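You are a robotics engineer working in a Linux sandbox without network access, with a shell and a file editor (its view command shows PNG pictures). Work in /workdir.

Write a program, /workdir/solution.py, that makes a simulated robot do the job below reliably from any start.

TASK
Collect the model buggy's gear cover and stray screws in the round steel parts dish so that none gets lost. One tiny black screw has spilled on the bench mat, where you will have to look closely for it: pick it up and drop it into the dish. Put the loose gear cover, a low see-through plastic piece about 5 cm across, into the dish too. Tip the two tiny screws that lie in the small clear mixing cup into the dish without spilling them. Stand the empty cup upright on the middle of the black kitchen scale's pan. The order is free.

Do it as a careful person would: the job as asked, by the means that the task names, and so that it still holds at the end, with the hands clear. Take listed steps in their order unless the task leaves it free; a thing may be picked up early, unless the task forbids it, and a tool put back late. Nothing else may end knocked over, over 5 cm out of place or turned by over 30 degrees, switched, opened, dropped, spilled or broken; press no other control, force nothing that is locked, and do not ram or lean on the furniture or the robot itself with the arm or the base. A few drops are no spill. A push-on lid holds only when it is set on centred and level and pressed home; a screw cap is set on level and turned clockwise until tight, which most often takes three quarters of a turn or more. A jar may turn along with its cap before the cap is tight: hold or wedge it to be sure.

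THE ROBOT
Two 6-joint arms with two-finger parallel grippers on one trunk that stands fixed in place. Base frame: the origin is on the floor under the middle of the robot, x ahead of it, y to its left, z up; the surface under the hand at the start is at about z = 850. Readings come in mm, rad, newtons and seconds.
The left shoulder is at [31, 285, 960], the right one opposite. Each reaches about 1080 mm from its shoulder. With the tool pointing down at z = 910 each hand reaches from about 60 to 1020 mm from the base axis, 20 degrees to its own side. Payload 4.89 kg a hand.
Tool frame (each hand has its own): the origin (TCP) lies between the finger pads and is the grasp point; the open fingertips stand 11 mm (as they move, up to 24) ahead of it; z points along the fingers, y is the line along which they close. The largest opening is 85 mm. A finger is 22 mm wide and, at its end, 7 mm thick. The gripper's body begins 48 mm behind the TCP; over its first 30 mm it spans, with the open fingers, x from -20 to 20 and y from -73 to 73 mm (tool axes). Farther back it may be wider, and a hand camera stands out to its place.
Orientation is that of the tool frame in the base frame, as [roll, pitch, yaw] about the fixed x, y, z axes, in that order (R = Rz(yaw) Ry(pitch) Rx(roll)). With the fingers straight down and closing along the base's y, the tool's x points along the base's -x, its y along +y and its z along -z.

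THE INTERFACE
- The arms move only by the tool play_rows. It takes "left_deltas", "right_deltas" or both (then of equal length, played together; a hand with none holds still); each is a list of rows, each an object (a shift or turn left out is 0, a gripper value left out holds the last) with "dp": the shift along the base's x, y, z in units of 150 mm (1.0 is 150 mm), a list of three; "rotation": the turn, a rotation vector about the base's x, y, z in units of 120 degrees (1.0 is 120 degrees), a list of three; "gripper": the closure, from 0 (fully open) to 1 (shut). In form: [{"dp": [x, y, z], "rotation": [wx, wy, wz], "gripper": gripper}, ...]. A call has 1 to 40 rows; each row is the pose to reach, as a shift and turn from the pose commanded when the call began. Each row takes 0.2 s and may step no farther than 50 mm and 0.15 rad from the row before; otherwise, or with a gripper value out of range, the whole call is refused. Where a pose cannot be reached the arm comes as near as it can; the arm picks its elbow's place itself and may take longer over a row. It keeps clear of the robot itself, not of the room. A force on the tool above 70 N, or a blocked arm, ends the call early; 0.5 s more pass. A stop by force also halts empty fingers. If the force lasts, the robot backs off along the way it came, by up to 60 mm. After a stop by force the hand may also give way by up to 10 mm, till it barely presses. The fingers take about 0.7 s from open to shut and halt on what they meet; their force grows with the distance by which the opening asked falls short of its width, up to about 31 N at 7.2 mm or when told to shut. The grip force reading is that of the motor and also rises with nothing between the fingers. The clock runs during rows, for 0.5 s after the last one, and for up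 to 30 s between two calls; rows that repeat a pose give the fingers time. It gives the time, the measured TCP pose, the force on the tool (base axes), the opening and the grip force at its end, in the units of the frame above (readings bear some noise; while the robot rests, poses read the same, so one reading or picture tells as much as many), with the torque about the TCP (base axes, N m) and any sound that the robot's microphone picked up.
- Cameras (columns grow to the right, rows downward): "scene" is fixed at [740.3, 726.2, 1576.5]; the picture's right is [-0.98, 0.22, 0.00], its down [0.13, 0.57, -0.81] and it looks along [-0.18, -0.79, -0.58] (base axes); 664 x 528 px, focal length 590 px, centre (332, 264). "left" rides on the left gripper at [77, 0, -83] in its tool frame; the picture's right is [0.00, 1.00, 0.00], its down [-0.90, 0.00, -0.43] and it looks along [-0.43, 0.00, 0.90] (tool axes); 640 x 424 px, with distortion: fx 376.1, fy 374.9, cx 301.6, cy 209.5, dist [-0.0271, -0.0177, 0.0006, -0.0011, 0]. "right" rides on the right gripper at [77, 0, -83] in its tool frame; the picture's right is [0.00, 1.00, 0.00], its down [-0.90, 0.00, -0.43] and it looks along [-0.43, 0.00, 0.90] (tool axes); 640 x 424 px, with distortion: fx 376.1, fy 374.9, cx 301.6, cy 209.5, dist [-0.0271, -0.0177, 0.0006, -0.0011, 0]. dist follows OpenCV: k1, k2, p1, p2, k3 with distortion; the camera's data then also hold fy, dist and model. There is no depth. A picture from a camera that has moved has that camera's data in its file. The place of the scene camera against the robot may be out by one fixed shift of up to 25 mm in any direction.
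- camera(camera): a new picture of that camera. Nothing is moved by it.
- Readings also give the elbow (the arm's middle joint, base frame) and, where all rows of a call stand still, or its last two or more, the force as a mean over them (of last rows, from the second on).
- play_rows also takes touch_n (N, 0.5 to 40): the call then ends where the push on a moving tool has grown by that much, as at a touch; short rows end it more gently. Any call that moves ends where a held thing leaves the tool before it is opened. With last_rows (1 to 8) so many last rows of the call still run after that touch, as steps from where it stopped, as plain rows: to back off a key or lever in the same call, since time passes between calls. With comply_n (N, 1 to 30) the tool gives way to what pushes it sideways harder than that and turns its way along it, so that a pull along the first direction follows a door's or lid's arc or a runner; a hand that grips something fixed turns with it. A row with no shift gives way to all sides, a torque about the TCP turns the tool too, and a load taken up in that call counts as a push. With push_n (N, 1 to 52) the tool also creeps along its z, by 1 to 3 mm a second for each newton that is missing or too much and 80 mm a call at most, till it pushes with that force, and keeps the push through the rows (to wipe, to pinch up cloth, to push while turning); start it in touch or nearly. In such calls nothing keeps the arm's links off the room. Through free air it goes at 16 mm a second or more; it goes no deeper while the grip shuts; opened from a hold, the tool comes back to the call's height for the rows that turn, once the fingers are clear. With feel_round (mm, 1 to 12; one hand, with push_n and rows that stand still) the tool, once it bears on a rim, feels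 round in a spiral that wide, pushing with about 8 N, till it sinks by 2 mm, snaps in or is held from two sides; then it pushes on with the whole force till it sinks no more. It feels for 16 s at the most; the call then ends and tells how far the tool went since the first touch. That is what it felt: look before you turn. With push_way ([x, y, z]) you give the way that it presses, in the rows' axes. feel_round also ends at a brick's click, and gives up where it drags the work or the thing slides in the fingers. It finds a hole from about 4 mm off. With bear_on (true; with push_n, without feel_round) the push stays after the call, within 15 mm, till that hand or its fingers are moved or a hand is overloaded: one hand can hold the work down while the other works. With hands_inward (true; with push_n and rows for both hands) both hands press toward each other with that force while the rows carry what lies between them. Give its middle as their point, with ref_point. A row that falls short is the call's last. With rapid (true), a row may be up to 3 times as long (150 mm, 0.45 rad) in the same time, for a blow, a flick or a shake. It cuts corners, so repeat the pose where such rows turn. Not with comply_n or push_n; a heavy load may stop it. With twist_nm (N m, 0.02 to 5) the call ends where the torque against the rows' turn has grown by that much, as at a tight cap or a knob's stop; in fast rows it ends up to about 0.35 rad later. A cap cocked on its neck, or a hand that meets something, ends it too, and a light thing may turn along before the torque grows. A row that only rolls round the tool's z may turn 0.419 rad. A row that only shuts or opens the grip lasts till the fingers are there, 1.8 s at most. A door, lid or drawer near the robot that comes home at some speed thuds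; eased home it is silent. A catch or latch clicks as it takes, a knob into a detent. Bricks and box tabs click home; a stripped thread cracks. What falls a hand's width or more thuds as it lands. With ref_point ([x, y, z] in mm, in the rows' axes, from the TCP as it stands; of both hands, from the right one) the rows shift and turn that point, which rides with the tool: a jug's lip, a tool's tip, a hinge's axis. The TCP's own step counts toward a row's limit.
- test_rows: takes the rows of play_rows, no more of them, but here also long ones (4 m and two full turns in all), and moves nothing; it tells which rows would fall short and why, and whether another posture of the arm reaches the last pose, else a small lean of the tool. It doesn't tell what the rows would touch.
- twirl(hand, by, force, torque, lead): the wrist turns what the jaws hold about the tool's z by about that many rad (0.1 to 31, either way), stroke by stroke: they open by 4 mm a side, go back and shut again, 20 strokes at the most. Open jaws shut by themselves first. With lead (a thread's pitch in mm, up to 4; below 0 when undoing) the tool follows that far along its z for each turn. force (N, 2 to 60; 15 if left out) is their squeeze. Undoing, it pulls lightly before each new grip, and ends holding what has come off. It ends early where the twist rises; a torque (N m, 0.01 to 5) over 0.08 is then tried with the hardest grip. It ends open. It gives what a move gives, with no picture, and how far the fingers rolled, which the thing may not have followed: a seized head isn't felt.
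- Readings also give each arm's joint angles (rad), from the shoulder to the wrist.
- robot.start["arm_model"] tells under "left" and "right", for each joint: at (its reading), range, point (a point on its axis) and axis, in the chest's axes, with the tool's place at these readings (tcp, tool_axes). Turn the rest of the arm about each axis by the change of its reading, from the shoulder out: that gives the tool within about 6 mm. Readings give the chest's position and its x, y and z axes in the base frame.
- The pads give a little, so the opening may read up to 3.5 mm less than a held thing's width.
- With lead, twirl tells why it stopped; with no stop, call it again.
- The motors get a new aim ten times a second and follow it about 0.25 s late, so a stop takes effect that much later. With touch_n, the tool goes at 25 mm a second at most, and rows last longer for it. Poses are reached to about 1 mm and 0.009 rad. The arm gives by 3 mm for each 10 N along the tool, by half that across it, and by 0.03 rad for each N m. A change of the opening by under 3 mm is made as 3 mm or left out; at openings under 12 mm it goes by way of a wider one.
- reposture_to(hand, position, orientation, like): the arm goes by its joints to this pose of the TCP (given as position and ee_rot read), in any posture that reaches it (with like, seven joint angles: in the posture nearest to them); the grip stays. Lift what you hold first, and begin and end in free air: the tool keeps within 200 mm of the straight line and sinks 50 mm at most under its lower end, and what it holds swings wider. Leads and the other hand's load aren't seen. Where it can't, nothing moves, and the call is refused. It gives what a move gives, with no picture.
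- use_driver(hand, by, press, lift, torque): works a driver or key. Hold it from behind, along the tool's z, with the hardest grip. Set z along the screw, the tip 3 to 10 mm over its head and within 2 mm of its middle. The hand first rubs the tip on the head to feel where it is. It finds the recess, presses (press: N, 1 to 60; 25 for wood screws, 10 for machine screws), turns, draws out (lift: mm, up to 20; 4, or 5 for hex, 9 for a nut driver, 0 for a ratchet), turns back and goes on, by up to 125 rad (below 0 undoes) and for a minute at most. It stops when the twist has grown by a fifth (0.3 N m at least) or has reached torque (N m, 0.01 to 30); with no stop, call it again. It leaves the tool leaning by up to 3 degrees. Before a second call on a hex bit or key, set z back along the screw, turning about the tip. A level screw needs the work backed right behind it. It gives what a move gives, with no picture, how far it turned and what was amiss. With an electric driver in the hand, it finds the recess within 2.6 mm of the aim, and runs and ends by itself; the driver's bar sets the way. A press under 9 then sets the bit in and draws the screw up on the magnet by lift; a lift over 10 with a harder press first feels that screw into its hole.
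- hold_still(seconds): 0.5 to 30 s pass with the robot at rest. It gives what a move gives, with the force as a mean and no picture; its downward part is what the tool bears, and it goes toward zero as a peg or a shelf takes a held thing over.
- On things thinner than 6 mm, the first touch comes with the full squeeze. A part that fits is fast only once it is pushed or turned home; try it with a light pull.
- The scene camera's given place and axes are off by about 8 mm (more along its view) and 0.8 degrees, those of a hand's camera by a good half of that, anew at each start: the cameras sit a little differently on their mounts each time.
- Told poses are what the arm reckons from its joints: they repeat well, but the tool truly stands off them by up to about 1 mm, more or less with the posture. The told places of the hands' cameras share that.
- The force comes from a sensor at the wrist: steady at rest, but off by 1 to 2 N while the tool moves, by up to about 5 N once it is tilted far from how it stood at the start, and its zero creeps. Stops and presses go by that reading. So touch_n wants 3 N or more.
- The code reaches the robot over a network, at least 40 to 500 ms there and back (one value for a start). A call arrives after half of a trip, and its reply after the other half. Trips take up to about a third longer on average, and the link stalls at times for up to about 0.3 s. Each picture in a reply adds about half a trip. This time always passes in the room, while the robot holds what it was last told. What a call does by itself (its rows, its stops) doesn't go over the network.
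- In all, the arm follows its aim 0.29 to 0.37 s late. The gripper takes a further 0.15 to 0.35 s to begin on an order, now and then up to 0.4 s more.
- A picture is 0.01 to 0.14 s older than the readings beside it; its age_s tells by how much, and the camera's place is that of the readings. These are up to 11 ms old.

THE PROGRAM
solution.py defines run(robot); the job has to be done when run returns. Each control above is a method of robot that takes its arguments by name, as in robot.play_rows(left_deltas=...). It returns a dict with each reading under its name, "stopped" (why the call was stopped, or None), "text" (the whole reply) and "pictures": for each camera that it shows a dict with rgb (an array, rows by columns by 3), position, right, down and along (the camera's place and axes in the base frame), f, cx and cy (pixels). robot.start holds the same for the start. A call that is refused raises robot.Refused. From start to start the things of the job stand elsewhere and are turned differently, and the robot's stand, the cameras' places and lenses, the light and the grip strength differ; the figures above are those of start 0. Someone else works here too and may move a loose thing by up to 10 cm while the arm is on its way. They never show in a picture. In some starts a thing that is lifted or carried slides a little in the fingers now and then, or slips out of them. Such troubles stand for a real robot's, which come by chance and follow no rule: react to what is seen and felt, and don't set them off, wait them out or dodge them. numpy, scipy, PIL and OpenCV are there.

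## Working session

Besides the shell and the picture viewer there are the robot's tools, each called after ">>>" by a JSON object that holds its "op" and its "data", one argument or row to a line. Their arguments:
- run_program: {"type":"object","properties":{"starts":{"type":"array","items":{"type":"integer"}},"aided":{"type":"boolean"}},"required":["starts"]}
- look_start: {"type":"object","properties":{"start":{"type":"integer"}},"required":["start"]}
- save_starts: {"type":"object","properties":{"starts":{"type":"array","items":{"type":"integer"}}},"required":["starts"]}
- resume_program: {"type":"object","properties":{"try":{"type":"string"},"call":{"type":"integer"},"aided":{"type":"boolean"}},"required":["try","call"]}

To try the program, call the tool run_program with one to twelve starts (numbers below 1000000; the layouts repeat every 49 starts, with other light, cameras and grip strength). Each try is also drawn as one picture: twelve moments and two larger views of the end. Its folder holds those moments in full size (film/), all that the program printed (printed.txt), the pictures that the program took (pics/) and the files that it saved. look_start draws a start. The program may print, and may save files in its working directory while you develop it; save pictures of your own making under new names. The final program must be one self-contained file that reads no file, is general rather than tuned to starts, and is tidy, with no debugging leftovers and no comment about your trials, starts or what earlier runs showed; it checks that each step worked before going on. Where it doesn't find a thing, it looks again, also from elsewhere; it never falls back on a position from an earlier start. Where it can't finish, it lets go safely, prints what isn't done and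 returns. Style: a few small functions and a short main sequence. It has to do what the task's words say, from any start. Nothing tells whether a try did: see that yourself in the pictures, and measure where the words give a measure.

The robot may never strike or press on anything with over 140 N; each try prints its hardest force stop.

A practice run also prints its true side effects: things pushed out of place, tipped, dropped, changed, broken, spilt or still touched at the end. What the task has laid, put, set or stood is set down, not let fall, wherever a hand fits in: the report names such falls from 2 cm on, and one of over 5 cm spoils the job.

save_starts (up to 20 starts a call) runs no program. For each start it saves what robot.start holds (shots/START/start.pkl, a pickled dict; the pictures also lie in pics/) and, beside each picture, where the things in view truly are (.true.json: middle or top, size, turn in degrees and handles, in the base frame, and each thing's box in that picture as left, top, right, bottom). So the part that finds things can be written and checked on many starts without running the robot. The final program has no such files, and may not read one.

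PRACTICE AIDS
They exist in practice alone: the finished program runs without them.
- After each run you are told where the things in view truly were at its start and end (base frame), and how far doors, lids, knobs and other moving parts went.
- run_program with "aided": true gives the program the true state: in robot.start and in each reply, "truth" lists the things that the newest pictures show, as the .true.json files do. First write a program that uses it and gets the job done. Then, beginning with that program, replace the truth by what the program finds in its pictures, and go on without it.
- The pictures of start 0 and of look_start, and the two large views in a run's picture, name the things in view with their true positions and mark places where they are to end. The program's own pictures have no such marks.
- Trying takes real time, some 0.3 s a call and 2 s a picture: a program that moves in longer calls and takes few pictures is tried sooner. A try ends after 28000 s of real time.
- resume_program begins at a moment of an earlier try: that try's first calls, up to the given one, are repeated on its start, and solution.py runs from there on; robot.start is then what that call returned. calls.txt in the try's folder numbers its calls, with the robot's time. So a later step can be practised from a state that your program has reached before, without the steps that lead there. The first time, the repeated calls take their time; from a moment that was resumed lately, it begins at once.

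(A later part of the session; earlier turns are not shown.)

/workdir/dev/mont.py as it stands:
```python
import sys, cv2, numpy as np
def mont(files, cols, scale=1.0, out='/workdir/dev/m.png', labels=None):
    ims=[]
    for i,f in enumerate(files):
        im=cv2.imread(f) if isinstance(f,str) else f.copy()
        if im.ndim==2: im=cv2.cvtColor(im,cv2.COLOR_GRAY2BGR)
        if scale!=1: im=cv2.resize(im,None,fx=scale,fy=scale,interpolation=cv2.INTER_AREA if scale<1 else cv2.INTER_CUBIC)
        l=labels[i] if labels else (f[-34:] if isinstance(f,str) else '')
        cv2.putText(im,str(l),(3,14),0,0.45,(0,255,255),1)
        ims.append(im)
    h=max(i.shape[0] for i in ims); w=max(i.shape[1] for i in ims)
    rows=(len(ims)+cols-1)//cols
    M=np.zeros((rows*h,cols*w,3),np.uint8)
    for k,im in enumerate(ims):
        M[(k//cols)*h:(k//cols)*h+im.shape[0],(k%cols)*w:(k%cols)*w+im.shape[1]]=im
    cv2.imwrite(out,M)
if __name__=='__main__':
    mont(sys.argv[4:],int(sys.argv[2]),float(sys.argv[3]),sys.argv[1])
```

```bash
cd /workdir; sed -n 481,1000p dev/sol.py
```

```text
class Bench:
    """The two hands, and what is known of the things on the bench."""

    def __init__(self, robot):
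        self.places, self.grabs = Places(), Counter()
        self.hands = [Hand(robot, 'left', 1, self.places), Hand(robot, 'right', -1, self.places)]
        self.surveys, self.tops = [], np.zeros(CHART.shape[:2])
        self.possible = {name: np.ones(CHART.shape[:2], bool) for name in THINGS}
        self.screws, self.poured = [], False

    def survey(self):
        """Picture the whole bench from above with both hands, and map it."""
        views = []
        for hand in self.hands:
            self.park()
            for x, y, z, heading in SURVEY:
                hand.move(hand.leaned([x, y * hand.side, z, heading * hand.side, 0]))
                views.append(hand.look())
            calibrate(views[-len(SURVEY):])
        self.surveys.append(views)
        self.tops = skyline(views)
        kept = {'cup': self.places['cup']} if self.floor('cup') else {}
        self.places.clear()
        self.places.update(kept)
        for name in THINGS:
            if name in kept or self.sight(name, views):
                self.tops[self.footprint(name, 14)] = 0
            else:  # places that were ruled out get another chance
                self.possible[name][:] = True

    def sight(self, name, views, near=(0, 0), radius=np.inf):
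        """Note where the views show a thing, apart from the others; False if they don't show it."""
        allowed = self.possible[name] & (distance(CHART, near) < radius)
        if name in ('cup', 'cover'):
            allowed &= (self.tops != NO_BENCH) & (self.tops < 200)
            for other in self.places.keys() - {name, 'screw'}:
                allowed &= ~self.footprint(other, 10)
        place = find(name, views, allowed)
        if place is not None:
            self.places[name] = place
        return place is not None

    def near(self, name, other, margin=0):
        """Whether a thing is thought to lie on another one, or within a margin of it."""
        return {name, other} <= self.places.keys() and chart_value(self.footprint(other, margin), self.places[name][None])[0]

    def floor(self, name):
        return PAN_HEIGHT if self.near(name, 'scale') else 0

    def footprint(self, name, margin=0):
        place = self.places[name]
        if name == 'scale':
            return box(220 + 2 * margin, 170 + 2 * margin, place[2], CHART - place[:2])
        return distance(CHART, place) < margin + {'dish': 76, 'cup': 23, 'cover': 26}[name]

    def heights(self, spread, without=()):
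        """The height of all that stands on the mat, widened by a spread."""
        tops = self.tops.copy()
        for name, top in (('scale', PAN_HEIGHT + 3), ('cover', 20), ('dish', DISH_RIM), ('cup', CUP_HEIGHT + self.floor('cup'))):
            if name in self.places and name not in without:
                tops[self.footprint(name)] = top
        return MAT + cv2.dilate(tops, ring(0, spread, grid((0, 0), spread, CELL)).astype(np.uint8))

    def hand_for(self, *points):
        """The hand that is nearer to the points; the other one is parked."""
        hand = min(self.hands, key=lambda h: max(distance(p, h.base) for p in points))
        self.park(but=hand)
        return hand

    def park(self, but=None):
        for hand in self.hands:
            home = np.array([260, 540 * hand.side, 1200, 0, 0], float)
            if hand is not but and distance(hand.pose, home) > 10:
                self.hover(hand, home)

    def hover(self, hand, goal):
        """Go across to the goal or to a point above it, clear of all things; a load stays low."""
        heights, hull = self.heights(16), gripper_hull(hand.opening)
        via = [self.detour(hand.pose, goal)] if hand.load and distance(hand.pose, goal) > 150 else []
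        way = np.array([hand.pose, *subdivide([hand.pose, *via, goal], 10, 0.04)])
        safe = np.array([pose[2] - clearance(pose, hull, heights) + 20 + hand.bulk / 3 for pose in way])
        if hand.load:
            way[:, 2] = np.maximum(ndi.maximum_filter(safe, 9), min(hand.pose[2], goal[2]))
        else:
            way[:, 2] = np.maximum(safe.max(), way[:, 2])
        if way[0, 2] > hand.pose[2] + 5:
            hand.move(hand.leaned(way[0]))
        hand.move(*map(hand.leaned, way[::-3][::-1]))

    def detour(self, start, goal):
        """A pose to carry a thing by, so that it stays over bare mat as far as it can."""
        cluttered, middle = (self.heights(24) > MAT).astype(float), (start + goal) / 2
        points, parts = grid(middle[:2], 150, 25).reshape(-1, 2), np.linspace(0, 1, 40)[:, None, None]
        cost = sum(distance(points, end) * (1 + 5 * chart_value(cluttered, end[:2] + parts * (points - end[:2])).mean(0))
                   for end in (start, goal))
        return np.r_[points[np.argmin(cost)], middle[2:]]

    def look_at(self, hand, point, reach, turn=0.0):
        """Picture a point of the mat from about `reach` mm above, or from higher where things stand."""
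        heights, heading = self.heights(16), hand.outward(point) + turn
        slant = 0.16 if hand.bulk > 20 else 0.25
        eye = CAMERA + np.array([-np.sin(slant), 0, np.cos(slant)]) * np.arange(reach, 500, 20)[:, None]
        poses = [aimed(hand, np.r_[point[:2], MAT], tool_point, heading) for tool_point in eye]
        clear = [p for p in poses if hand.reaches(p) and clearance(p, gripper_hull(hand.opening), heights) > 12 + hand.bulk / 2]
        if not clear:
            raise Missing('there is no room to look from')
        self.hover(hand, clear[0])
        hand.move(clear[0])
        return hand.look()

    def locate(self, hand, name, turn=0.0):
        """Look at a thing from close by until it is seen where it was thought to be; else rule that place out."""
        reach, aims = THINGS[name][2:]
        with suppress(Missing):
            for side in turn + np.array([0, 0.3, -0.3, 0.15, -0.15]):
                thought = self.places[name]
                views = [self.look_at(hand, thought[:2] + aim * unit(hand.outward(thought) + side), reach, side) for aim in aims]
                if not self.sight(name, views, thought, 130):
                    self.search(hand, name, thought)
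                elif distance(self.places[name], thought) < 9:
                    return views[-1]
        self.possible[name] &= ~self.footprint(name, 15)
        raise Missing(f'the {name} is not seen where it was thought to be')

    def search(self, hand, name, near):
        """Look for a thing from higher up and from three sides of a point."""
        aims = [near[:2] + 70 * unit(hand.outward(near) + side) for side in (-1.6, np.pi, 1.6)]
        if not self.sight(name, [self.look_at(hand, aim, 340) for aim in aims], near, 220):
            raise Missing(f'the {name} is not where it was looked for')


def clearance(pose, hull, heights):
    points = pose[:3] + hull @ tool_axes(*pose[3:]).T
    return np.min(points[:, 2] - chart_value(heights, points))


def aimed(hand, point, tool_point, heading, lean=0.0):
    """The pose with the least lean that brings a point of the tool to a point of the room."""
    while True:
        pose = np.r_[point - tool_axes(heading, lean) @ tool_point, heading, lean]
        if hand.reaches(pose) or lean > 0.7:
            return pose
        lean += 0.01


def grip_plans(bench, hand, grip, place, floor=0, lean=0.0):
    """The poses in which a hand can hold a thing at a place, each with a cost for want of room, lean and skew."""
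    without = [grip.name, 'dish'] if floor == DISH_FLOOR else [grip.name]
    maps = [bench.heights(spread, without) for spread in (4, 10, 18, 28)]
    point = np.r_[place[:2], MAT + floor + grip.height]
    for turn in np.radians(range(-90, 91, 10)):
        pose = aimed(hand, point, grip.point, hand.outward(place) + turn, lean)
        if grip is COVER:  # leaning pads reach below the top of its low wall only near their corner
            pose = aimed(hand, point + np.sin(pose[4]) * np.r_[15 * unit(pose[3]), 11.5], grip.point, *pose[3:])
        if grip is SCREW:  # leaning pads come down to the mat only near their corner; level ones do all along
            pose[:3] += tool_axes(*pose[3:])[:, 0] * np.clip(0.2 / max(pose[4], 1e-3) - 1.5, 0, grip.point[0])
        room = [clearance(pose, gripper_hull(grip.wide), heights) - 8 * (grip is CUP) for heights in maps]
        skew = abs(np.sin(pose[3] - place[2]))
        if grip is SCREW:  # it is best held by its sides, well by its ends, and badly askew
            skew = 0.6 * skew + abs(np.sin(2 * (pose[3] - place[2])))
        if hand.reaches(pose):
            yield -np.minimum(room, 0).sum() + np.dot(grip.costs, (pose[4], skew)) + 4 * abs(turn), pose


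def grip_pose(bench, hand, grip, place, floor=0, lean=0.0):
    plans = list(grip_plans(bench, hand, grip, place, floor, lean))
    if not plans:
        raise Mishap(f'the {grip.name} is out of reach')
    return min(plans, key=lambda plan: plan[0])[1]


def hand_to_fetch(bench, grip, place):
    """The hand that can best take a thing from a place to the dish; the other one is parked."""
    def cost(hand):
        way = max(distance(point, hand.base) for point in (place, bench.places['dish']))
        return way / 10 + min((plan[0] for plan in grip_plans(bench, hand, grip, place)), default=np.inf)

    hand = min(bench.hands, key=cost)
    bench.park(but=hand)
    return hand


def pick_up(bench, hand, grip, pose):
    bench.grabs[grip.name] += 1
    bench.hover(hand, pose)
    hand.set_opening(grip.wide)
    if hand.move(pose + (8 if grip is SCREW else 0) * UP, step=5, touch_n=4):
        raise Mishap(f'the fingers met something on their way to the {grip.name}')
    if grip is SCREW:
        hand.move(pose - 6 * UP, step=1.5, touch_n=3)
        hand.move(hand.pose - 2 * UP)
    hand.set_opening(grip.tight)
    if not grip.widths[0] < hand.opening < grip.widths[1]:
        raise Mishap(f'the fingers have no sound hold of the {grip.name}')
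    hand.load, hand.taken_at = grip, hand.pose
    bench.places.pop(grip.name, None)
    if grip is not SCREW:  # from now on, look-alikes that have stood on the bench all along are ruled out
        bench.possible[grip.name] &= bench.tops < 12
    hand.move(hand.leaned(hand.pose + 7 * UP), step=1.5)


def set_down(bench, hand, pose):
    """Lower what the hand holds until it rests, let go and rise."""
    bench.hover(hand, pose)
    if hand.move(pose + 18 * UP, step=5, touch_n=4):
        raise Mishap(f'the {hand.load.name} met something on its way down')
    hand.move(pose - 16 * UP, step=1.5, touch_n=3)
    let_go(hand)


def let_go(hand):
    if hand.load:
        hand.unload()
    hand.set_opening(min(hand.opening + 16, OPEN))
    hand.move(hand.leaned(hand.pose + 55 * UP), step=15)
    hand.set_opening(OPEN)


def recover(bench):
    """After a mishap: put back what is still held, and clear the hands."""
    for hand in bench.hands:
        if hand.load:
            with suppress(Mishap):
                set_down(bench, hand, hand.taken_at)
        if hand.opening < OPEN - 3:
            with suppress(Mishap):
                let_go(hand)


# ---------------------------------------------------------------- the steps

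def count_screws(bench, wanted):
    """Whether the dish shows so many screws, seen from up to three sides."""
    hand = bench.hand_for(bench.places['dish'])
    for turn in (0, 0.9, -0.9):
        view = bench.look_at(hand, bench.places['dish'], 200, turn) if turn else bench.locate(hand, 'dish')
        bench.screws = screws_on_floor(view, bench.places['dish'], 64, DISH_FLOOR + 2, 0.11)
        if len(bench.screws) >= wanted:
            return True
    return False


def screw_spots(bench):
    """Where to look closely: where a screw was left, else where the mat has changed or shows a speck."""
    if 'screw' in bench.places:
        yield bench.places['screw'][:2], FAINT
        return
    if len(bench.surveys) > 1:
        yield from ((spot, FAINT) for spot in screws_on_mat(bench.surveys[-1], FINE_CHART, 1.3, bench.surveys[0])[:5])
    yield from ((spot, CLEAR) for spot in screws_on_mat(bench.surveys[-1], FINE_CHART, 0.7)[:5 * len(bench.surveys)])


def seek_screw(bench, spot, least):
    """The lie of a screw that two close views agree on: a clear one, or right at the spot a fainter one."""
    def specks(near, reach, turn):
        views.append(bench.look_at(hand, near, reach, turn))
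        points = grid(near, 128, 0.5)
        return screws_on_mat(views[-1:], points, np.where(distance(points, spot) < 10, least, CLEAR))

    hand, views = hand_to_fetch(bench, SCREW, np.r_[spot, 0]), []
    with suppress(Mishap):
        for speck in specks(spot, 180, 0)[:2]:
            for screw in specks(speck, 145, 0.3):
                if distance(screw, speck) < 6:
                    return screw_lie([views[0], views[-1]], screw)


def fetch_screw(bench):
    """Find a screw on the mat and drop it into the dish from just above its floor; False if none is found."""
    for spot, least in screw_spots(bench):
        screw = seek_screw(bench, spot, least)
        if screw is not None:
            break
    else:
        return False
    bench.places['screw'] = screw
    hand = hand_to_fetch(bench, SCREW, screw)
    screw = screw_lie([bench.look_at(hand, screw, 140, turn) for turn in (0.6, -0.6)], screw[:2])
    pick_up(bench, hand, SCREW, grip_pose(bench, hand, SCREW, screw))
    bench.locate(hand, 'dish')
    dish = bench.places['dish']
    point = np.r_[dish[:2] + 22 * unit(hand.outward(dish)), MAT + DISH_FLOOR + 6]
    pose = aimed(hand, point, SCREW.point, hand.outward(dish))
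    bench.hover(hand, pose)
    hand.move(pose, step=5, touch_n=4)
    let_go(hand)
    return True


def collect_screw(bench):
    if bench.near('screw', 'dish', 60) and count_screws(bench, 1):
        return
    if not fetch_screw(bench):
        raise Missing('the spilled screw was not found')
    if not count_screws(bench, 1):
        raise Mishap('the spilled screw is not seen in the dish')


def find_pan(bench, hand):
    bench.locate(hand, 'scale')
    return np.r_[bench.places['scale'][:2] + PAN_AHEAD * pan_way(bench.places['scale'], bench.surveys[-1]), 0]


def cup_spots(bench, hand):
    """Where to look for the cup: where it was left, on the mat round there, and all over the scale."""
    if 'cup' in bench.places:
        left = bench.places['cup']
        yield left
        with suppress(Missing):
            bench.places['cup'] = left
            bench.search(hand, 'cup', left)
            yield bench.places['cup']
    scale = bench.places['scale']
    for along, across in product((-60, 0, 60), (-35, 35)):
        yield np.r_[scale[:2] + along * unit(scale[2]) + across * unit(scale[2] + np.pi / 2), 0]


def view_cup(bench, hand):
    """Look at the cup from two sides, note its place, and give its tilt and the views."""
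    for spot in cup_spots(bench, hand):
        bench.places['cup'] = spot
        for _ in range(3):
            near = bench.places['cup']
            views = [bench.look_at(hand, near, 220, turn) for turn in (-0.4, 0.4)]
            score, bench.places['cup'], tilt = cup_lie(views, near, bench.floor('cup'))
            if score < (0.36 if bench.floor('cup') else 0.26):
                break
            if distance(near, bench.places['cup']) < 20:
                return tilt, views
    del bench.places['cup']
    raise Missing('the cup is not where it was left')


def turn_cup(bench, hand, tilt):
    """Give a fallen cup a quarter turn: from its mouth onto its side, or from its side onto its foot."""
    place, floor = bench.places['cup'], bench.floor('cup')
    if tilt > LYING:
        pick_up(bench, hand, FALLEN_CUP, grip_pose(bench, hand, FALLEN_CUP, place, floor + 7, CUP_LEAN))
        set_down(bench, hand, grip_pose(bench, hand, FALLEN_CUP, place, floor, CUP_LEAN + LYING - np.pi))
    else:
        heading = hand.outward(place) + np.arctan(np.tan(place[2] - hand.outward(place)))
        way, point = np.cos(heading - place[2]), np.r_[place[:2], MAT + floor + FALLEN_CUP.height]
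        pick_up(bench, hand, FALLEN_CUP, aimed(hand, point, FALLEN_CUP.point, heading, way * (CUP_LEAN - LYING)))
        set_down(bench, hand, grip_pose(bench, hand, FALLEN_CUP, place, floor + 7, way * CUP_LEAN))


def pour(bench, hand):
    """Bring the cup upright over the dish, tip it there with its lip low, and right it again."""
    dish, turn = bench.places['dish'], 1.2 * hand.side
    bench.hover(hand, np.r_[dish[:2], MAT, hand.outward(dish) + turn, CUP_LEAN])
    bench.locate(hand, 'dish', turn)
    dish = bench.places['dish']
    heading = hand.outward(dish) + hand.side * np.pi / 2
    pose = np.r_[dish[:2] - 15 * unit(heading), MAT + 76, heading, CUP_LEAN - POUR_TILT]
    above = np.r_[pose[:2], pose[2] + 40, heading, 0]
    bench.hover(hand, above)
    hand.move(above, np.r_[pose[:4], CUP_LEAN - np.pi / 2], step=20, turn=0.1)
    hand.move(pose, turn=0.05)
    hand.play([{}] * 6)
    bench.poured = True
    hand.move(above, np.r_[above[:4], CUP_LEAN])


def cup_is_done(bench, hand, pan):
    """Whether the cup stands empty on the middle of the pan; a fallen cup is turned up first."""
    tilt, views = view_cup(bench, hand)
    if tilt:
        turn_cup(bench, hand, tilt)
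        raise Mishap('the cup had fallen over')
    if bench.floor('cup') and all(screws_on_floor(view, bench.places['cup'], 16, PAN_HEIGHT + 3, 0.05) for view in views):
        bench.poured = False
    return bench.poured and distance(bench.places['cup'], pan) < 12


def empty_cup(bench):
    hand = bench.hand_for(bench.places['dish'])
    pan = find_pan(bench, hand)
    if not bench.grabs['cup']:
        bench.locate(hand, 'cup')
    elif cup_is_done(bench, hand, pan):
        return
    pick_up(bench, hand, CUP, grip_pose(bench, hand, CUP, bench.places['cup'], bench.floor('cup'), CUP_LEAN))
    if not bench.poured:
        pour(bench, hand)
    set_down(bench, hand, grip_pose(bench, hand, CUP, pan, PAN_HEIGHT, CUP_LEAN))
    if not cup_is_done(bench, hand, find_pan(bench, hand)):
        raise Mishap('the cup does not stand empty on the middle of the pan')


def check_pour(bench):
    if count_screws(bench, 3):
        return
    bench.survey()
    if fetch_screw(bench):
        raise Mishap('a screw lay on the mat')
    print(f'Only {len(bench.screws)} screws can be told apart in the dish, but none is seen on the mat.')


def holds_cover(bench):
    hand = bench.hand_for(bench.places['dish'])
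    view = bench.locate(hand, 'dish')
    dish = bench.places['dish']
    return cover_in_dish(view, dish) or any(cover_in_dish(bench.look_at(hand, dish, 200, turn), dish) for turn in (0.9, -0.9))


def collect_cover(bench):
    if bench.grabs['cover'] and bench.near('cover', 'dish', 60) and holds_cover(bench):
        return
    hand = hand_to_fetch(bench, COVER, bench.places['cover'])
    bench.places['cover'] = cover_lie(bench.locate(hand, 'cover'), bench.places['cover'])
    lean = grip_pose(bench, hand, COVER, bench.places['dish'], DISH_FLOOR)[4]
    pick_up(bench, hand, COVER, grip_pose(bench, hand, COVER, bench.places['cover'], lean=lean))
    bench.locate(hand, 'dish')
    spots = [bench.places['dish'][:2] + 14 * unit(angle) for angle in np.radians(range(0, 360, 30))]
    spot = max(spots, key=lambda s: min([distance(s, screw) for screw in bench.screws], default=0))
    set_down(bench, hand, grip_pose(bench, hand, COVER, np.r_[spot, hand.outward(spot)], DISH_FLOOR, hand.taken_at[4]))
    if not holds_cover(bench):
        raise Mishap('the cover is not seen in the dish')


def attempt(bench, step, tries=14):
    """Try a step until its own checks pass, with a new survey when something is missing or it keeps failing."""
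    unmapped = not bench.surveys
    for count in range(1, tries + 1):
        try:
            if unmapped:
                bench.survey()
                unmapped = False
            return step(bench)
        except Mishap as mishap:
            print(f'{step.__name__}: {mishap}')
            unmapped |= isinstance(mishap, Missing) or count % 6 == 0
            recover(bench)
    print(f'Not done: {step.__name__}.')


def run(robot):
    bench = Bench(robot)
    for step in (collect_screw, empty_cup, check_pour, collect_cover):
        attempt(bench, step)
    attempt(bench, empty_cup)  # only looks, unless the cup has been moved meanwhile
    with suppress(Mishap):
        bench.park()
```

```bash
cd /workdir; cat dev/mk.sh; cat dev/sum.sh; ls dev | head -120; ls runs | tail -30
```

```text
#!/bin/sh
cd /workdir; cat dev/sol.py dev/harness.py > solution.py; python3 -c "import ast;ast.parse(open('solution.py').read())" && echo built
#!/bin/sh
# short digest of logs
for d in /workdir/runs/$1_*; do echo "== $d"; grep -E "$2" $d/log.txt | cut -c1-${3:-150}; done
R.pkl
base.py
collect.py
coverviews.pkl
cupcases.pkl
cv2.pkl
dishviews.pkl
e1.py
e2.py
e3.py
e4.py
e5.py
e6.py
e7.py
e8.py
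e9.py
ed.py
endview.py
endzoom.py
far_sum.py
fix_007_start1.pkl
fix_007_start2.pkl
fix_007_start3.pkl
fix_007_start4.pkl
fix_007_start5.pkl
fix_007_start6.pkl
geo.py
harness.py
ld.py
m.png
m1.png
mk.sh
mont.py
o1.txt
o2.txt
p_sum.py
per.py
prep.py
screwcases.pkl
screwrest.pkl
screwviews.pkl
show.py
sol.py
sol_023.py
sol_026.py
sol_t.py
sol_v1.py
sum.sh
t1.py
t10.py
t11.py
t12.py
t13.py
t14.py
t15.py
t16.py
t17.py
t18.py
t19.py
t2.py
t20.py
t21.py
t22.py
t23.py
t24.py
t25.py
t26.py
t27.py
t28.py
t29.py
t3.py
t30.py
t31.py
t32.py
t33.py
t34.py
t4.py
t40.py
t41.py
t42.py
t43.py
t44.py
t45.py
t46.py
t47.py
t48.py
t49.py
t5.py
t50.py
t51.py
t52.py
t53.py
t54.py
t55.py
t56.py
t57.py
t58.py
t59.py
t6.py
t7.py
t8.py
t9.py
trials_032.pkl
trials_033.pkl
trials_034.pkl
vis.py
x_cover.py
x_cup.py
x_far.py
x_odd.py
x_pinch.py
x_pinch2.py
x_reach.py
027_start31
027_start32
027_start33
027_start34
027_start35
027_start36
027_start37
027_start38
028_start34
029_start34
030_start34
031_start23
031_start25
031_start34
031_start35
032_start72
032_start74
032_start83
032_start84
033_start72
033_start74
033_start83
033_start84
034_start121
034_start123
034_start132
034_start133
035_start23
035_start34
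035_start35
```

```bash
cd /workdir; cat dev/endview.py; cat dev/endzoom.py; for f in dev/harness*.py; do echo == $f; cat $f; done
```

```text
# endview.py RUN start:dishx,dishy ...  -> last good pictures of the dish and the last picture (cup), from the run's own pics
import sys,glob,json,cv2,numpy as np
sys.path.insert(0,'/workdir/dev')
from mont import mont
run=sys.argv[1]; ims=[]; lab=[]
for a in sys.argv[2:]:
    s,xy=a.split(':'); d=np.array([*map(float,xy.split(',')),864])
    fs=sorted(f for f in glob.glob(f'/workdir/runs/{run}_start{s}/pics/*.json') if 'scene' not in f and 'true' not in f)
    def crop(f,p,r,size):
        c=json.load(open(f)); A=np.array([c['right'],c['down'],c['along']]); q=A@(p-c['position'])
        u,v=q[0]/q[2]*c['f']+c['cx'],q[1]/q[2]*c['f']+c['cy']; R=r*c['f']/q[2]
        if q[2]<50 or q[2]>300 or abs(u-c['cx'])>70 or not 60<v<260: return None
        k=size/(2*R); return cv2.warpAffine(cv2.imread(f[:-4]+'png'),np.array([[k,0,size/2-k*u],[0,k,size/2-k*v]]),(size,size),flags=cv2.INTER_CUBIC)
    for f in fs[::-1]:
        im=crop(f,d,72,290)
        if im is not None: ims.append(im); lab.append(f'{s} {f[-14:-5]}'); break
    last=cv2.imread(fs[-1][:-4]+'png')[40:250,250:355]; ims[-1]=np.hstack([ims[-1],cv2.resize(last,(105,210)).__class__ and np.pad(last,((40,40),(0,0),(0,0)))])
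mont(ims,3,1.0,labels=lab)
import sys,glob,json,cv2,numpy as np
sys.path.insert(0,'/workdir/dev')
from mont import mont
run=sys.argv[1]; ims=[]; lab=[]
for a in sys.argv[2:]:
    s,xy=a.split(':'); d=np.array([*map(float,xy.split(',')),864]); got=[]
    for f in sorted(f for f in glob.glob(f'/workdir/runs/{run}_start{s}/pics/*.json') if 'scene' not in f and 'true' not in f):
        c=json.load(open(f)); A=np.array([c['right'],c['down'],c['along']]); q=A@(d-c['position'])
        u,v=q[0]/q[2]*c['f']+c['cx'],q[1]/q[2]*c['f']+c['cy']; R=66*c['f']/q[2]; size=400
        if q[2]<50 or q[2]>300 or abs(u-c['cx'])>70 or not 60<v<260: continue
        k=size/(2*R); got.append((cv2.warpAffine(cv2.imread(f[:-4]+'png'),np.array([[k,0,size/2-k*u],[0,k,size/2-k*v]]),(size,size),flags=cv2.INTER_CUBIC),f'{s} {f[-14:-5]}'))
    for im,l in got[-3:]: ims.append(im); lab.append(l)
mont(ims,3,1.0,labels=lab)
== dev/harness.py


# ======== development harness
import pickle as _pk, traceback as _tb, builtins as _bi
np.set_printoptions(precision=1, suppress=True, linewidth=200)
_LOG, _PICS, _T, _NOW = [], [], {}, [0.0]
_NAMES = {'dish': 'steel parts dish', 'cup': 'mixing cup', 'cover': 'clear gear cover', 'scale': 'kitchen scale', 'screw': 'motor screw'}
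def _log(*a): _LOG.append('%6.1f p%d ' % (_NOW[0], len(_PICS)) + ' '.join(str(x) for x in a))
def print(*a): _log('##', *a); _bi.print('%.0fs' % _NOW[0], *a)
def _err(name, p):
    t = _T.get(_NAMES[name]); return None if t is None or p is None else np.round(np.asarray(p[:2]) - t['centre'][:2], 1)
class _Robot:
    def __init__(s, r): s.r, s.start, s.Refused = r, r.start, r.Refused; s.note(r.start)
    def note(s, rep):
        for t in rep.get('truth') or []: _T[t['name']] = t
        _NOW[0] = rep.get('time_s', _NOW[0])
        if rep.get('stopped') and 'as was asked' not in rep['stopped']: _log('STOP', rep['stopped'], rep['left_position'], rep['right_position'])
        for k in rep:
            if 'sound' in k or 'heard' in k: _log('SOUND', rep[k])
        s.last = rep; return rep
    def __getattr__(s, n): return lambda **k: s.note(getattr(s.r, n)(**k))
def _wrap(owner, name, after):
    f = owner[name] if isinstance(owner, dict) else getattr(owner, name)
    def g(*a, **k):
        r = f(*a, **k); after(r, *a, **k); return r
    g.__name__ = name
    owner.__setitem__(name, g) if isinstance(owner, dict) else setattr(owner, name, g)
def _deg(p): return np.r_[p[:3], np.degrees(p[3:])].round()
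_G = globals()
_wrap(Hand, 'look', lambda v, h: _PICS.append(dict(pic=v.picture, mount=h.mount, opening=h.opening, bulk=h.bulk, hand=h.name, pose=h.pose, truth=h.robot.last.get('truth'))))
_wrap(Hand, 'move', lambda r, h, *w, **k: (r or np.linalg.norm(w[-1][:3]-h.pose[:3]) > 2) and _log('touch' if r else 'short', _deg(w[-1]), _deg(h.pose)))
_wrap(Hand, 'set_opening', lambda r, h, o: o < 40 and _log('grip', o, h.opening))
_wrap(_G, 'calibrate', lambda r, v: _log('mount', v[0].mount))
_wrap(_G, 'find', lambda r, n, v, al: _log('find', n, len(v), r, 'score %.2f' % max((s*al).max() for s, _ in THINGS[n][0](v)), 'err', _err(n, r)))
_TOP = [0]
_wrap(_G, 'peaks', lambda r, sc, p, l, a: _TOP.__setitem__(0, np.sort(sc[(sc == ndi.maximum_filter(sc, a))])[::-1][:3].round(3).tolist()))
_wrap(_G, 'screws_on_mat', lambda r, v, p, l, e=(): _log('specks', len(v), 'diff' if e else np.min(l), *r[:3], np.round(_TOP[0], 1), 'err', _err('screw', r[0] if r else None)))
_wrap(_G, 'screws_on_floor', lambda r, v, c, rad, h, l: _log('floor', rad, *[p - c[:2] for p in r], ['%.2f' % t for t in _TOP[0]]))
_wrap(_G, 'cup_lie', lambda r, v, p, f: _log('cup lie', 'floor', f, '%.2f' % r[0], r[1], round(np.degrees(r[2])), 'err', _err('cup', r[1]), 'true', {k: _T.get('mixing cup', {}).get(k) for k in ('tilt', 'yaw')}))
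_wrap(_G, 'cover_in_dish', lambda r, v, p: _log('cover in dish', r))
_wrap(_G, 'grip_pose', lambda r, b, h, n, p, *a, **k: _log('grip pose', n.name, h.name, _deg(r), 'turn', round(np.degrees(r[3]-h.outward(p))), [round(clearance(r, gripper_hull(n.wide), b.heights(s, without=[n.name]))) for s in (4, 10, 18, 28)]))
_wrap(Bench, 'detour', lambda r, b, s, g: _log('detour', s[:2], r[:2], g[:2]))
_run = run
def run(robot):
    try: _run(_Robot(robot))
    except Exception: _bi.print(_tb.format_exc())
    finally:
        _bi.print('end %.0fs %d pics' % (_NOW[0], len(_PICS)))
        open('log.txt', 'w').write('\n'.join(_LOG) + '\n'); _pk.dump(_PICS, open('views.pkl', 'wb'))
_wrap(_G, 'cover_lie', lambda r, v, p: _log('cover lie', r, 'err', _err('cover', r), 'angle err', 'clear gear cover' in _T and round((np.degrees(r[2]) - _T['clear gear cover']['yaw'] - 47 + 180) % 360 - 180)))
```

```bash
cd /workdir; cat dev/x_odd.py; cut -c1-200 runs/035_start34/log.txt | tail -70
```

```text
def _exp(robot):
    bench = Bench(robot); bench.survey()
    home = np.array(_T['kitchen scale pan']['top'][:2]) + [315, -235]
    k = int(abs(robot.start['left_position'][0]) * 10) % 2
    spots = [home + d for d in OFFS[k]]; play = Hand.move
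    def fetch_to(target):
        for _ in range(8):
            try:
                for spot, least in screw_spots(bench):
                    screw = seek_screw(bench, spot, least)
                    if screw is not None: break
                else: raise Missing('not found')
                bench.places['screw'] = screw
                hand = hand_to_fetch(bench, SCREW, screw)
                screw = screw_lie([bench.look_at(hand, screw, 140, turn) for turn in (0.6, -0.6)], screw[:2])
                pick_up(bench, hand, SCREW, grip_pose(bench, hand, SCREW, screw))
                p = grip_pose(bench, hand, SCREW, np.r_[target, hand.outward(target)]) + 7 * UP
                bench.hover(hand, p); hand.move(p, step=5, touch_n=4); let_go(hand); return True
            except Mishap as m:
                print(m, _T.get('motor screw', {}).get('centre'), _T.get('motor screw', {}).get('tilt')); recover(bench)
                if isinstance(m, Missing): bench.survey()
    for s in spots + [home]:
        if not fetch_to(s): print('gave up'); break
        print('put at', s)
_run = _exp
OFFS = [[(17, -135), (75, -60), (45, 70)], [(50, 75), (17, -135), (100, 20)]]
 876.8 p143 find cover 24 [794.  30.   0.] score 0.75 err [-2.  0.]
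 876.8 p143 specks 24 diff [1027.  -23.] [925. -46.] [894.  -6.] [2.  1.9 1.7] err [1. 0.]
 913.5 p144 specks 1 1.25 [1028.5  -24. ] [3.8 1.6 1.4] err [ 2.5 -1. ]
 917.3 p145 specks 1 1.25 [1. 1. 1.] err None
 921.1 p146 specks 1 1.25 [1028.5  -22.5] [3.1 1.5 1.4] err [2.5 0.5]
 925.2 p147 specks 1 1.25 [1. 1. 1.] err None
 930.1 p148 specks 1 1.25 [1.6 1.3 1.2] err None
 930.1 p148 specks 24 0.7 [1026.  -23.] [893.  -7.] [ 774. -155.] [2.3 2.  1.8] err [0. 0.]
 962.0 p149 specks 1 2.9 [1029.   -23.5] [3.8 1.5 1.4] err [ 3.  -0.5]
 965.8 p150 specks 1 2.9 [1.1 1.  1. ] err None
 970.8 p151 specks 1 2.9 [1.5 1.3 1.3] err None
 975.9 p152 specks 1 2.9 [1.7 1.4 1. ] err None
 999.0 p153 specks 1 2.9 [1028.   -23.5] [4.1 1.5 1.4] err [ 2.  -0.5]
1002.7 p154 specks 1 2.9 [1029.5  -23. ] [3.6 1.5 1.3] err [3.5 0. ]
1010.2 p154 ## the arm cannot reach its place [1026.0, -23.0, 853.0] 180
1015.9 p154 ## the arm cannot reach its place [1026.0, -23.0, 853.0] 180
1020.6 p154 short [ 984.  -15. 1089.   -8.   41.] [ 982.  -13. 1086.   -8.   42.]
1035.8 p155 specks 1 1.25 [1029.   -24.2] [3.4 1.4 1.4] err [ 3.  -1.2]
1039.5 p156 specks 1 1.25 [1.1 1.  1. ] err None
1039.5 p156 ## not found [1026.0, -23.0, 853.0] 180
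1072.5 p168 mount [ 5.3  0.6  4.9 -3.3 -1.7 -3.9]
1103.8 p180 mount [ 1.9  2.5  5.5  0.4 -0.4 -1.6]
1103.8 p180 find dish 24 [ 670. -424.    0.] score 0.77 err [-4.  1.]
1103.8 p180 find scale 24 [588. 190.   0.] score 0.88 err [-2.  0.]
1103.8 p180 find cup 24 [548.  58.   0.] score 0.66 err [ 0. -2.]
1103.8 p180 find cover 24 [796.  32.   0.] score 0.75 err [0. 2.]
1103.8 p180 specks 24 diff [1027.  -24.] [925. -46.] [894.  -6.] [2.2 1.7 1.6] err [ 1. -1.]
1140.4 p181 specks 1 1.25 [1027.5  -24.5] [3.8 1.5 1.4] err [ 1.5 -1.5]
1144.1 p182 specks 1 1.25 [1.  0.9 0.9] err None
1148.7 p183 specks 1 1.25 [1028.  -23.] [2.9 1.5 1.5] err [2. 0.]
1152.7 p184 specks 1 1.25 [1.1 1.  0.9] err None
1157.4 p185 specks 1 1.25 [1.5 1.3 1.3] err None
1157.4 p185 specks 24 0.7 [1026.  -24.] [893.  -6.] [ 773. -155.] [2.1 2.1 1.7] err [ 0. -1.]
1190.5 p186 specks 1 2.9 [1027.5  -24. ] [3.5 1.4 1.4] err [ 1.5 -1. ]
1194.4 p187 specks 1 2.9 [1.1 1.  0.9] err None
1199.3 p188 specks 1 2.9 [1.7 1.5 1.3] err None
1204.3 p189 specks 1 2.9 [1.7 1.4 1.2] err None
1209.6 p190 specks 1 2.9 [1027.5  -24.5] [3.1 1.6 1.4] err [ 1.5 -1.5]
1214.0 p191 specks 1 2.9 [1.1 1.  1. ] err None
1252.7 p192 specks 1 2.9 [1.4 1.4 1.1] err None
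1256.7 p193 specks 1 2.9 [1.5 1.4 1.2] err None
1263.8 p194 specks 1 2.9 [1.5 1.2 1.1] err None
1278.2 p195 specks 1 2.9 [1.4 1.2 1.2] err None
1284.0 p196 specks 1 2.9 [1.4 1.2 1. ] err None
1297.2 p197 specks 1 2.9 [1.2 1.2 1.1] err None
1311.5 p198 specks 1 2.9 [1.3 1.3 1.2] err None
1330.2 p199 specks 1 2.9 [1.3 1.2 1.2] err None
1356.7 p200 specks 1 2.9 [1.3 1.2 1.2] err None
1361.2 p201 specks 1 2.9 [1.3 1.3 1.2] err None
1369.5 p202 specks 1 2.9 [1.6 1.5 1.4] err None
1388.2 p203 specks 1 2.9 [1.4 1.4 1.2] err None
1397.1 p204 specks 1 2.9 [1029.   -23.5] [3.1 1.4 1.3] err [ 3.  -0.5]
1401.2 p205 specks 1 2.9 [1029.   -22.5] [4.1 1.4 1.4] err [3.  0.5]
1425.4 p207 grip pose screw right [1021.  -29.  876.   42.   37.] turn 20 [0, -6, -6, -6]
1432.8 p207 grip 18 18.4
1436.5 p207 touch [1021.  -29.  870.   42.   37.] [1021.  -28.  878.   42.   37.]
1440.0 p207 grip 0 0.0
1440.0 p207 ## the fingers have no sound hold of the screw [1029.0, -17.0, 852.0] 68
1442.5 p207 grip 16.0 16.0
1444.3 p207 short [1020.  -28.  932.   42.   39.] [1021.  -29.  930.   42.   39.]
1450.1 p208 specks 1 1.25 [1030.3  -18.3] [3.8 1.4 1.4] err [ 1.3 -1.3]
1453.7 p209 specks 1 1.25 [1.1 1.  1. ] err None
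1453.7 p209 ## not found [1029.0, -17.0, 852.0] 74
1486.3 p221 mount [ 3.9  0.6  4.8 -2.8 -1.3 -3.5]
1516.6 p233 mount [ 2.2  2.9  5.5  0.5 -0.7 -2.1]
1516.6 p233 find dish 24 [ 672. -424.    0.] score 0.77 err [-2.  1.]
1516.6 p233 find scale 24 [588. 190.   0.] score 0.88 err [-2.  0.]
1516.6 p233 find cup 24 [548.  58.   0.] score 0.67 err [ 0. -2.]
1516.6 p233 find cover 24 [794.  30.   0.] score 0.75 err [-2.  0.]
1516.6 p233 ## gave up
```

```bash
cd /workdir; sh dev/mk.sh
```

```text
built
```

>>> {"op": "run_program", "data": {
  "starts": [83,72,74,84,52,57],
  "aided": true
}}

```text
start 83: the program ran to its end; ended at 480 s after 224 calls; force stops 0; side effects: none; picture: runs/036_start83/film.png
truly, at the start (base frame, mm): steel parts dish middle [580.0, -423.0, 871.0], turned -138.0 degrees; clear gear cover middle [796.0, 30.0, 858.0], turned -39.0 degrees; mixing cup middle [548.0, 60.0, 878.0], turned -131.0 degrees; kitchen scale pan top [608.0, 190.0, 868.0], turned -90.0 degrees; kitchen scale tare button middle [504.0, 135.0, 869.0], slid to -0.0 (shut 0.0, open 2.0)
truly, at the end (base frame, mm): steel parts dish middle [580.0, -423.0, 871.0], turned -138.0 degrees; clear gear cover middle [581.0, -409.0, 873.0], turned -109.0 degrees; mixing cup middle [608.0, 190.0, 896.0], turned -165.0 degrees; kitchen scale pan top [608.0, 190.0, 868.0], turned -90.0 degrees
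truly, parts that move: kitchen scale tare button slides from 0 (shut) to 2 (open) mm: -0 at the start, -0 to -0 on the way, -0 at the end; steering knuckle turns from -25 (shut) to 25 (open) degrees: -0 at the start, -0 to -0 on the way, -0 at the end; servo tester switch slides from 0 (shut) to 8 (open) mm: 0 at the start, 0 to 0 on the way, 0 at the end; servo tester knob turns from -70 (shut) to 70 (open) degrees: -0 at the start, -0 to -0 on the way, -0 at the end; front suspension arm turns from -2 (shut) to 11 (open) degrees: -0.1 at the start, -0.1 to -0.1 on the way, -0.1 at the end; tie rod slides from -7 (shut) to 7 (open) mm: -0 at the start, -0 to -0 on the way, -0 at the end; front suspension arm turns from -2 (shut) to 11 (open) degrees: -0.1 at the start, -0.1 to -0.1 on the way, -0.1 at the end; steering bellcrank turns from -25 (shut) to 25 (open) degrees: -0 at the start, -0 to -0 on the way, -0 at the end
311s empty_cup: the cup does not stand empty on the middle of the pan
end 480s 63 pics

start 72: the program ran to its end; ended at 395 s after 165 calls; force stops 0; side effects: none; picture: runs/036_start72/film.png
truly, at the start (base frame, mm): steel parts dish middle [533.0, -215.0, 871.0], turned -22.0 degrees; clear gear cover middle [777.0, 47.0, 858.0], turned 63.0 degrees; mixing cup middle [653.0, -54.0, 878.0], turned -24.0 degrees; kitchen scale pan top [608.0, 240.0, 868.0], turned -90.0 degrees; kitchen scale tare button middle [504.0, 185.0, 869.0], slid to -0.0 (shut 0.0, open 2.0)
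truly, at the end (base frame, mm): motor screw middle [550.0, -209.0, 867.0], turned -112.0 degrees; steel parts dish middle [533.0, -215.0, 871.0], turned -22.0 degrees; clear gear cover middle [525.0, -203.0, 875.0], turned 76.0 degrees; mixing cup middle [609.0, 241.0, 896.0], turned 24.0 degrees; cover screw middle [548.0, -225.0, 866.0], turned -55.0 degrees; cover screw middle [530.0, -232.0, 866.0], turned 61.0 degrees; kitchen scale pan top [608.0, 240.0, 868.0], turned -90.0 degrees
truly, parts that move: kitchen scale tare button slides from 0 (shut) to 2 (open) mm: -0 at the start, -0 to -0 on the way, -0 at the end; front suspension arm turns from -2 (shut) to 11 (open) degrees: -0.1 at the start, -0.1 to -0.1 on the way, -0.1 at the end; tie rod slides from -7 (shut) to 7 (open) mm: -0 at the start, -0 to -0 on the way, -0 at the end; servo tester switch slides from 0 (shut) to 8 (open) mm: 0 at the start, 0 to 0 on the way, 0 at the end; servo tester knob turns from -70 (shut) to 70 (open) degrees: -0 at the start, -0 to -0 on the way, -0 at the end; steering rack slides from -7 (shut) to 7 (open) mm: -0 at the start, -0 to -0 on the way, -0 at the end; steering bellcrank turns from -25 (shut) to 25 (open) degrees: -0 at the start, -0 to -0 on the way, -0 at the end; front suspension arm turns from -2 (shut) to 11 (open) degrees: -0.1 at the start, -0.1 to -0.1 on the way, -0.1 at the end
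end 395s 46 pics

start 74: the program ran to its end; ended at 324 s after 161 calls; force stops 0; side effects: none; picture: runs/036_start74/film.png
truly, at the start (base frame, mm): steel parts dish middle [527.0, -226.0, 871.0], turned 168.0 degrees; clear gear cover middle [968.0, -163.0, 858.0], turned -145.0 degrees; mixing cup middle [663.0, 37.0, 878.0], turned 64.0 degrees; kitchen scale pan top [608.0, 190.0, 868.0], turned -90.0 degrees; kitchen scale tare button middle [504.0, 135.0, 869.0], slid to -0.0 (shut 0.0, open 2.0)
truly, at the end (base frame, mm): steel parts dish middle [527.0, -226.0, 871.0], turned 168.0 degrees; clear gear cover middle [502.0, -257.0, 873.0], turned -91.0 degrees; mixing cup middle [607.0, 190.0, 896.0], turned 73.0 degrees; kitchen scale pan top [608.0, 190.0, 868.0], turned -90.0 degrees
truly, parts that move: kitchen scale tare button slides from 0 (shut) to 2 (open) mm: -0 at the start, -0 to -0 on the way, -0 at the end; steering knuckle turns from -25 (shut) to 25 (open) degrees: -0 at the start, -0 to -0 on the way, -0 at the end; servo tester switch slides from 0 (shut) to 8 (open) mm: 0 at the start, 0 to 0 on the way, 0 at the end; servo tester knob turns from -70 (shut) to 70 (open) degrees: -0 at the start, -0 to -0 on the way, -0 at the end; front suspension arm turns from -2 (shut) to 11 (open) degrees: -0.1 at the start, -0.1 to -0.1 on the way, -0.1 at the end; tie rod slides from -7 (shut) to 7 (open) mm: -0 at the start, -0 to -0 on the way, -0 at the end; steering rack slides from -7 (shut) to 7 (open) mm: -0 at the start, -0 to -0 on the way, -0 at the end; steering bellcrank turns from -25 (shut) to 25 (open) degrees: -0 at the start, -0 to -0 on the way, -0 at the end
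285s collect_cover: the cover slipped out of the fingers
end 324s 46 pics

start 84: the program ran to its end; ended at 303 s after 162 calls; force stops 0; side effects: none; picture: runs/036_start84/film.png
truly, at the start (base frame, mm): steel parts dish middle [570.0, -373.0, 871.0], turned -101.0 degrees; clear gear cover middle [999.0, -181.0, 858.0], turned -152.0 degrees; mixing cup middle [489.0, -134.0, 878.0], turned 154.0 degrees; kitchen scale pan top [608.0, 140.0, 868.0], turned -90.0 degrees; kitchen scale tare button middle [504.0, 85.0, 869.0], slid to -0.0 (shut 0.0, open 2.0)
truly, at the end (base frame, mm): steel parts dish middle [570.0, -373.0, 871.0], turned -101.0 degrees; clear gear cover middle [554.0, -365.0, 873.0], turned 162.0 degrees; mixing cup middle [610.0, 140.0, 896.0], turned 172.0 degrees; kitchen scale pan top [608.0, 140.0, 868.0], turned -90.0 degrees
truly, parts that move: kitchen scale tare button slides from 0 (shut) to 2 (open) mm: -0 at the start, -0 to -0 on the way, -0 at the end; servo tester switch slides from 0 (shut) to 8 (open) mm: 0 at the start, 0 to 0 on the way, 0 at the end; servo tester knob turns from -70 (shut) to 70 (open) degrees: -0 at the start, -0 to -0 on the way, -0 at the end; steering knuckle turns from -25 (shut) to 25 (open) degrees: -0 at the start, -0 to -0 on the way, -0 at the end; front suspension arm turns from -2 (shut) to 11 (open) degrees: -0.1 at the start, -0.1 to -0.1 on the way, -0.1 at the end; tie rod slides from -7 (shut) to 7 (open) mm: -0 at the start, -0 to -0 on the way, -0 at the end; steering bellcrank turns from -25 (shut) to 25 (open) degrees: -0 at the start, -0 to -0 on the way, -0 at the end; pit stand turntable turns from 0 (shut) to 360 (open) degrees: 30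 at the start, 30 to 30 on the way, 30 at the end
132s collect_screw: the screw slipped out of the fingers
end 303s 46 pics

start 52: the program ran to its end; ended at 355 s after 165 calls; force stops 0; side effects: none; picture: runs/036_start52/film.png
truly, at the start (base frame, mm): steel parts dish middle [570.0, -195.0, 871.0], turned -74.0 degrees; clear gear cover middle [785.0, 60.0, 858.0], turned -132.0 degrees; mixing cup middle [692.0, 32.0, 878.0], turned 54.0 degrees; kitchen scale pan top [608.0, 240.0, 868.0], turned -90.0 degrees; kitchen scale tare button middle [504.0, 185.0, 869.0], slid to -0.0 (shut 0.0, open 2.0); kitchen scale middle [590.0, 240.0, 859.0], turned -90.0 degrees
truly, at the end (base frame, mm): motor screw middle [577.0, -152.0, 866.0], turned 91.0 degrees; steel parts dish middle [570.0, -195.0, 871.0], turned -74.0 degrees; clear gear cover middle [580.0, -187.0, 873.0], turned -105.0 degrees; mixing cup middle [611.0, 241.0, 896.0], turned 75.0 degrees; cover screw middle [566.0, -207.0, 865.0], turned -51.0 degrees; cover screw middle [583.0, -230.0, 866.0], turned 85.0 degrees; kitchen scale pan top [608.0, 240.0, 868.0], turned -90.0 degrees
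truly, parts that move: kitchen scale tare button slides from 0 (shut) to 2 (open) mm: -0 at the start, -0 to -0 on the way, -0 at the end; steering knuckle turns from -25 (shut) to 25 (open) degrees: -0 at the start, -0 to -0 on the way, -0 at the end; front suspension arm turns from -2 (shut) to 11 (open) degrees: -0.1 at the start, -0.1 to -0.1 on the way, -0.1 at the end; tie rod slides from -7 (shut) to 7 (open) mm: -0 at the start, -0 to -0 on the way, -0 at the end; servo tester switch slides from 0 (shut) to 8 (open) mm: 0 at the start, 0 to 0 on the way, 0 at the end; servo tester knob turns from -70 (shut) to 70 (open) degrees: -0 at the start, -0 to -0 on the way, -0 at the end; steering bellcrank turns from -25 (shut) to 25 (open) degrees: -0 at the start, -0 to -0 on the way, -0 at the end; front suspension arm turns from -2 (shut) to 11 (open) degrees: -0.1 at the start, -0.1 to -0.1 on the way, -0.1 at the end
162s collect_screw: the screw slipped out of the fingers
end 355s 46 pics

start 57: the program ran to its end; ended at 1360 s after 850 calls; force stops 0; side effects: gear cover on the floor; picture: runs/036_start57/film.png
truly, at the start (base frame, mm): steel parts dish middle [646.0, -195.0, 871.0], turned -172.0 degrees; clear gear cover middle [1002.0, 22.0, 858.0], turned 53.0 degrees; mixing cup middle [691.0, 35.0, 878.0], turned -95.0 degrees; kitchen scale pan top [608.0, 190.0, 868.0], turned -90.0 degrees; kitchen scale tare button middle [504.0, 135.0, 869.0], slid to -0.0 (shut 0.0, open 2.0); kitchen scale middle [590.0, 190.0, 859.0], turned -90.0 degrees
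truly, at the end (base frame, mm): steel parts dish middle [646.0, -195.0, 871.0], turned -172.0 degrees; mixing cup middle [609.0, 191.0, 896.0], turned -81.0 degrees; kitchen scale pan top [608.0, 190.0, 868.0], turned -90.0 degrees
truly, parts that move: kitchen scale tare button slides from 0 (shut) to 2 (open) mm: -0 at the start, -0 to -0 on the way, -0 at the end; steering knuckle turns from -25 (shut) to 25 (open) degrees: -0 at the start, -0 to -0 on the way, -0 at the end; servo tester switch slides from 0 (shut) to 8 (open) mm: 0 at the start, 0 to 0 on the way, 0 at the end; servo tester knob turns from -70 (shut) to 70 (open) degrees: -0 at the start, -0 to -0 on the way, -0 at the end; front suspension arm turns from -2 (shut) to 11 (open) degrees: -0.1 at the start, -0.1 to -0.1 on the way, -0.1 at the end; tie rod slides from -7 (shut) to 7 (open) mm: -0 at the start, -0 to -0 on the way, -0 at the end; steering bellcrank turns from -25 (shut) to 25 (open) degrees: -0 at the start, -0 to -0 on the way, -0 at the end; front suspension arm turns from -2 (shut) to 11 (open) degrees: -0.1 at the start, -0.1 to -0.1 on the way, -0.1 at the end
272s collect_cover: the cover slipped out of the fingers
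307s collect_cover: the cover is not seen where it was thought to be
370s collect_cover: the cover was not found
484s collect_cover: the cover is not seen where it was thought to be
547s collect_cover: the cover was not found
658s collect_cover: the cover is not seen where it was thought to be
721s collect_cover: the cover was not found
827s collect_cover: the cover is not seen where it was thought to be
890s collect_cover: the cover was not found
963s collect_cover: the cover was not found
1075s collect_cover: the cover is not seen where it was thought to be
1138s collect_cover: the cover was not found
1251s collect_cover: the cover is not seen where it was thought to be
1316s collect_cover: the cover was not found
1316s Not done: collect_cover.
end 1360s 359 pics
```

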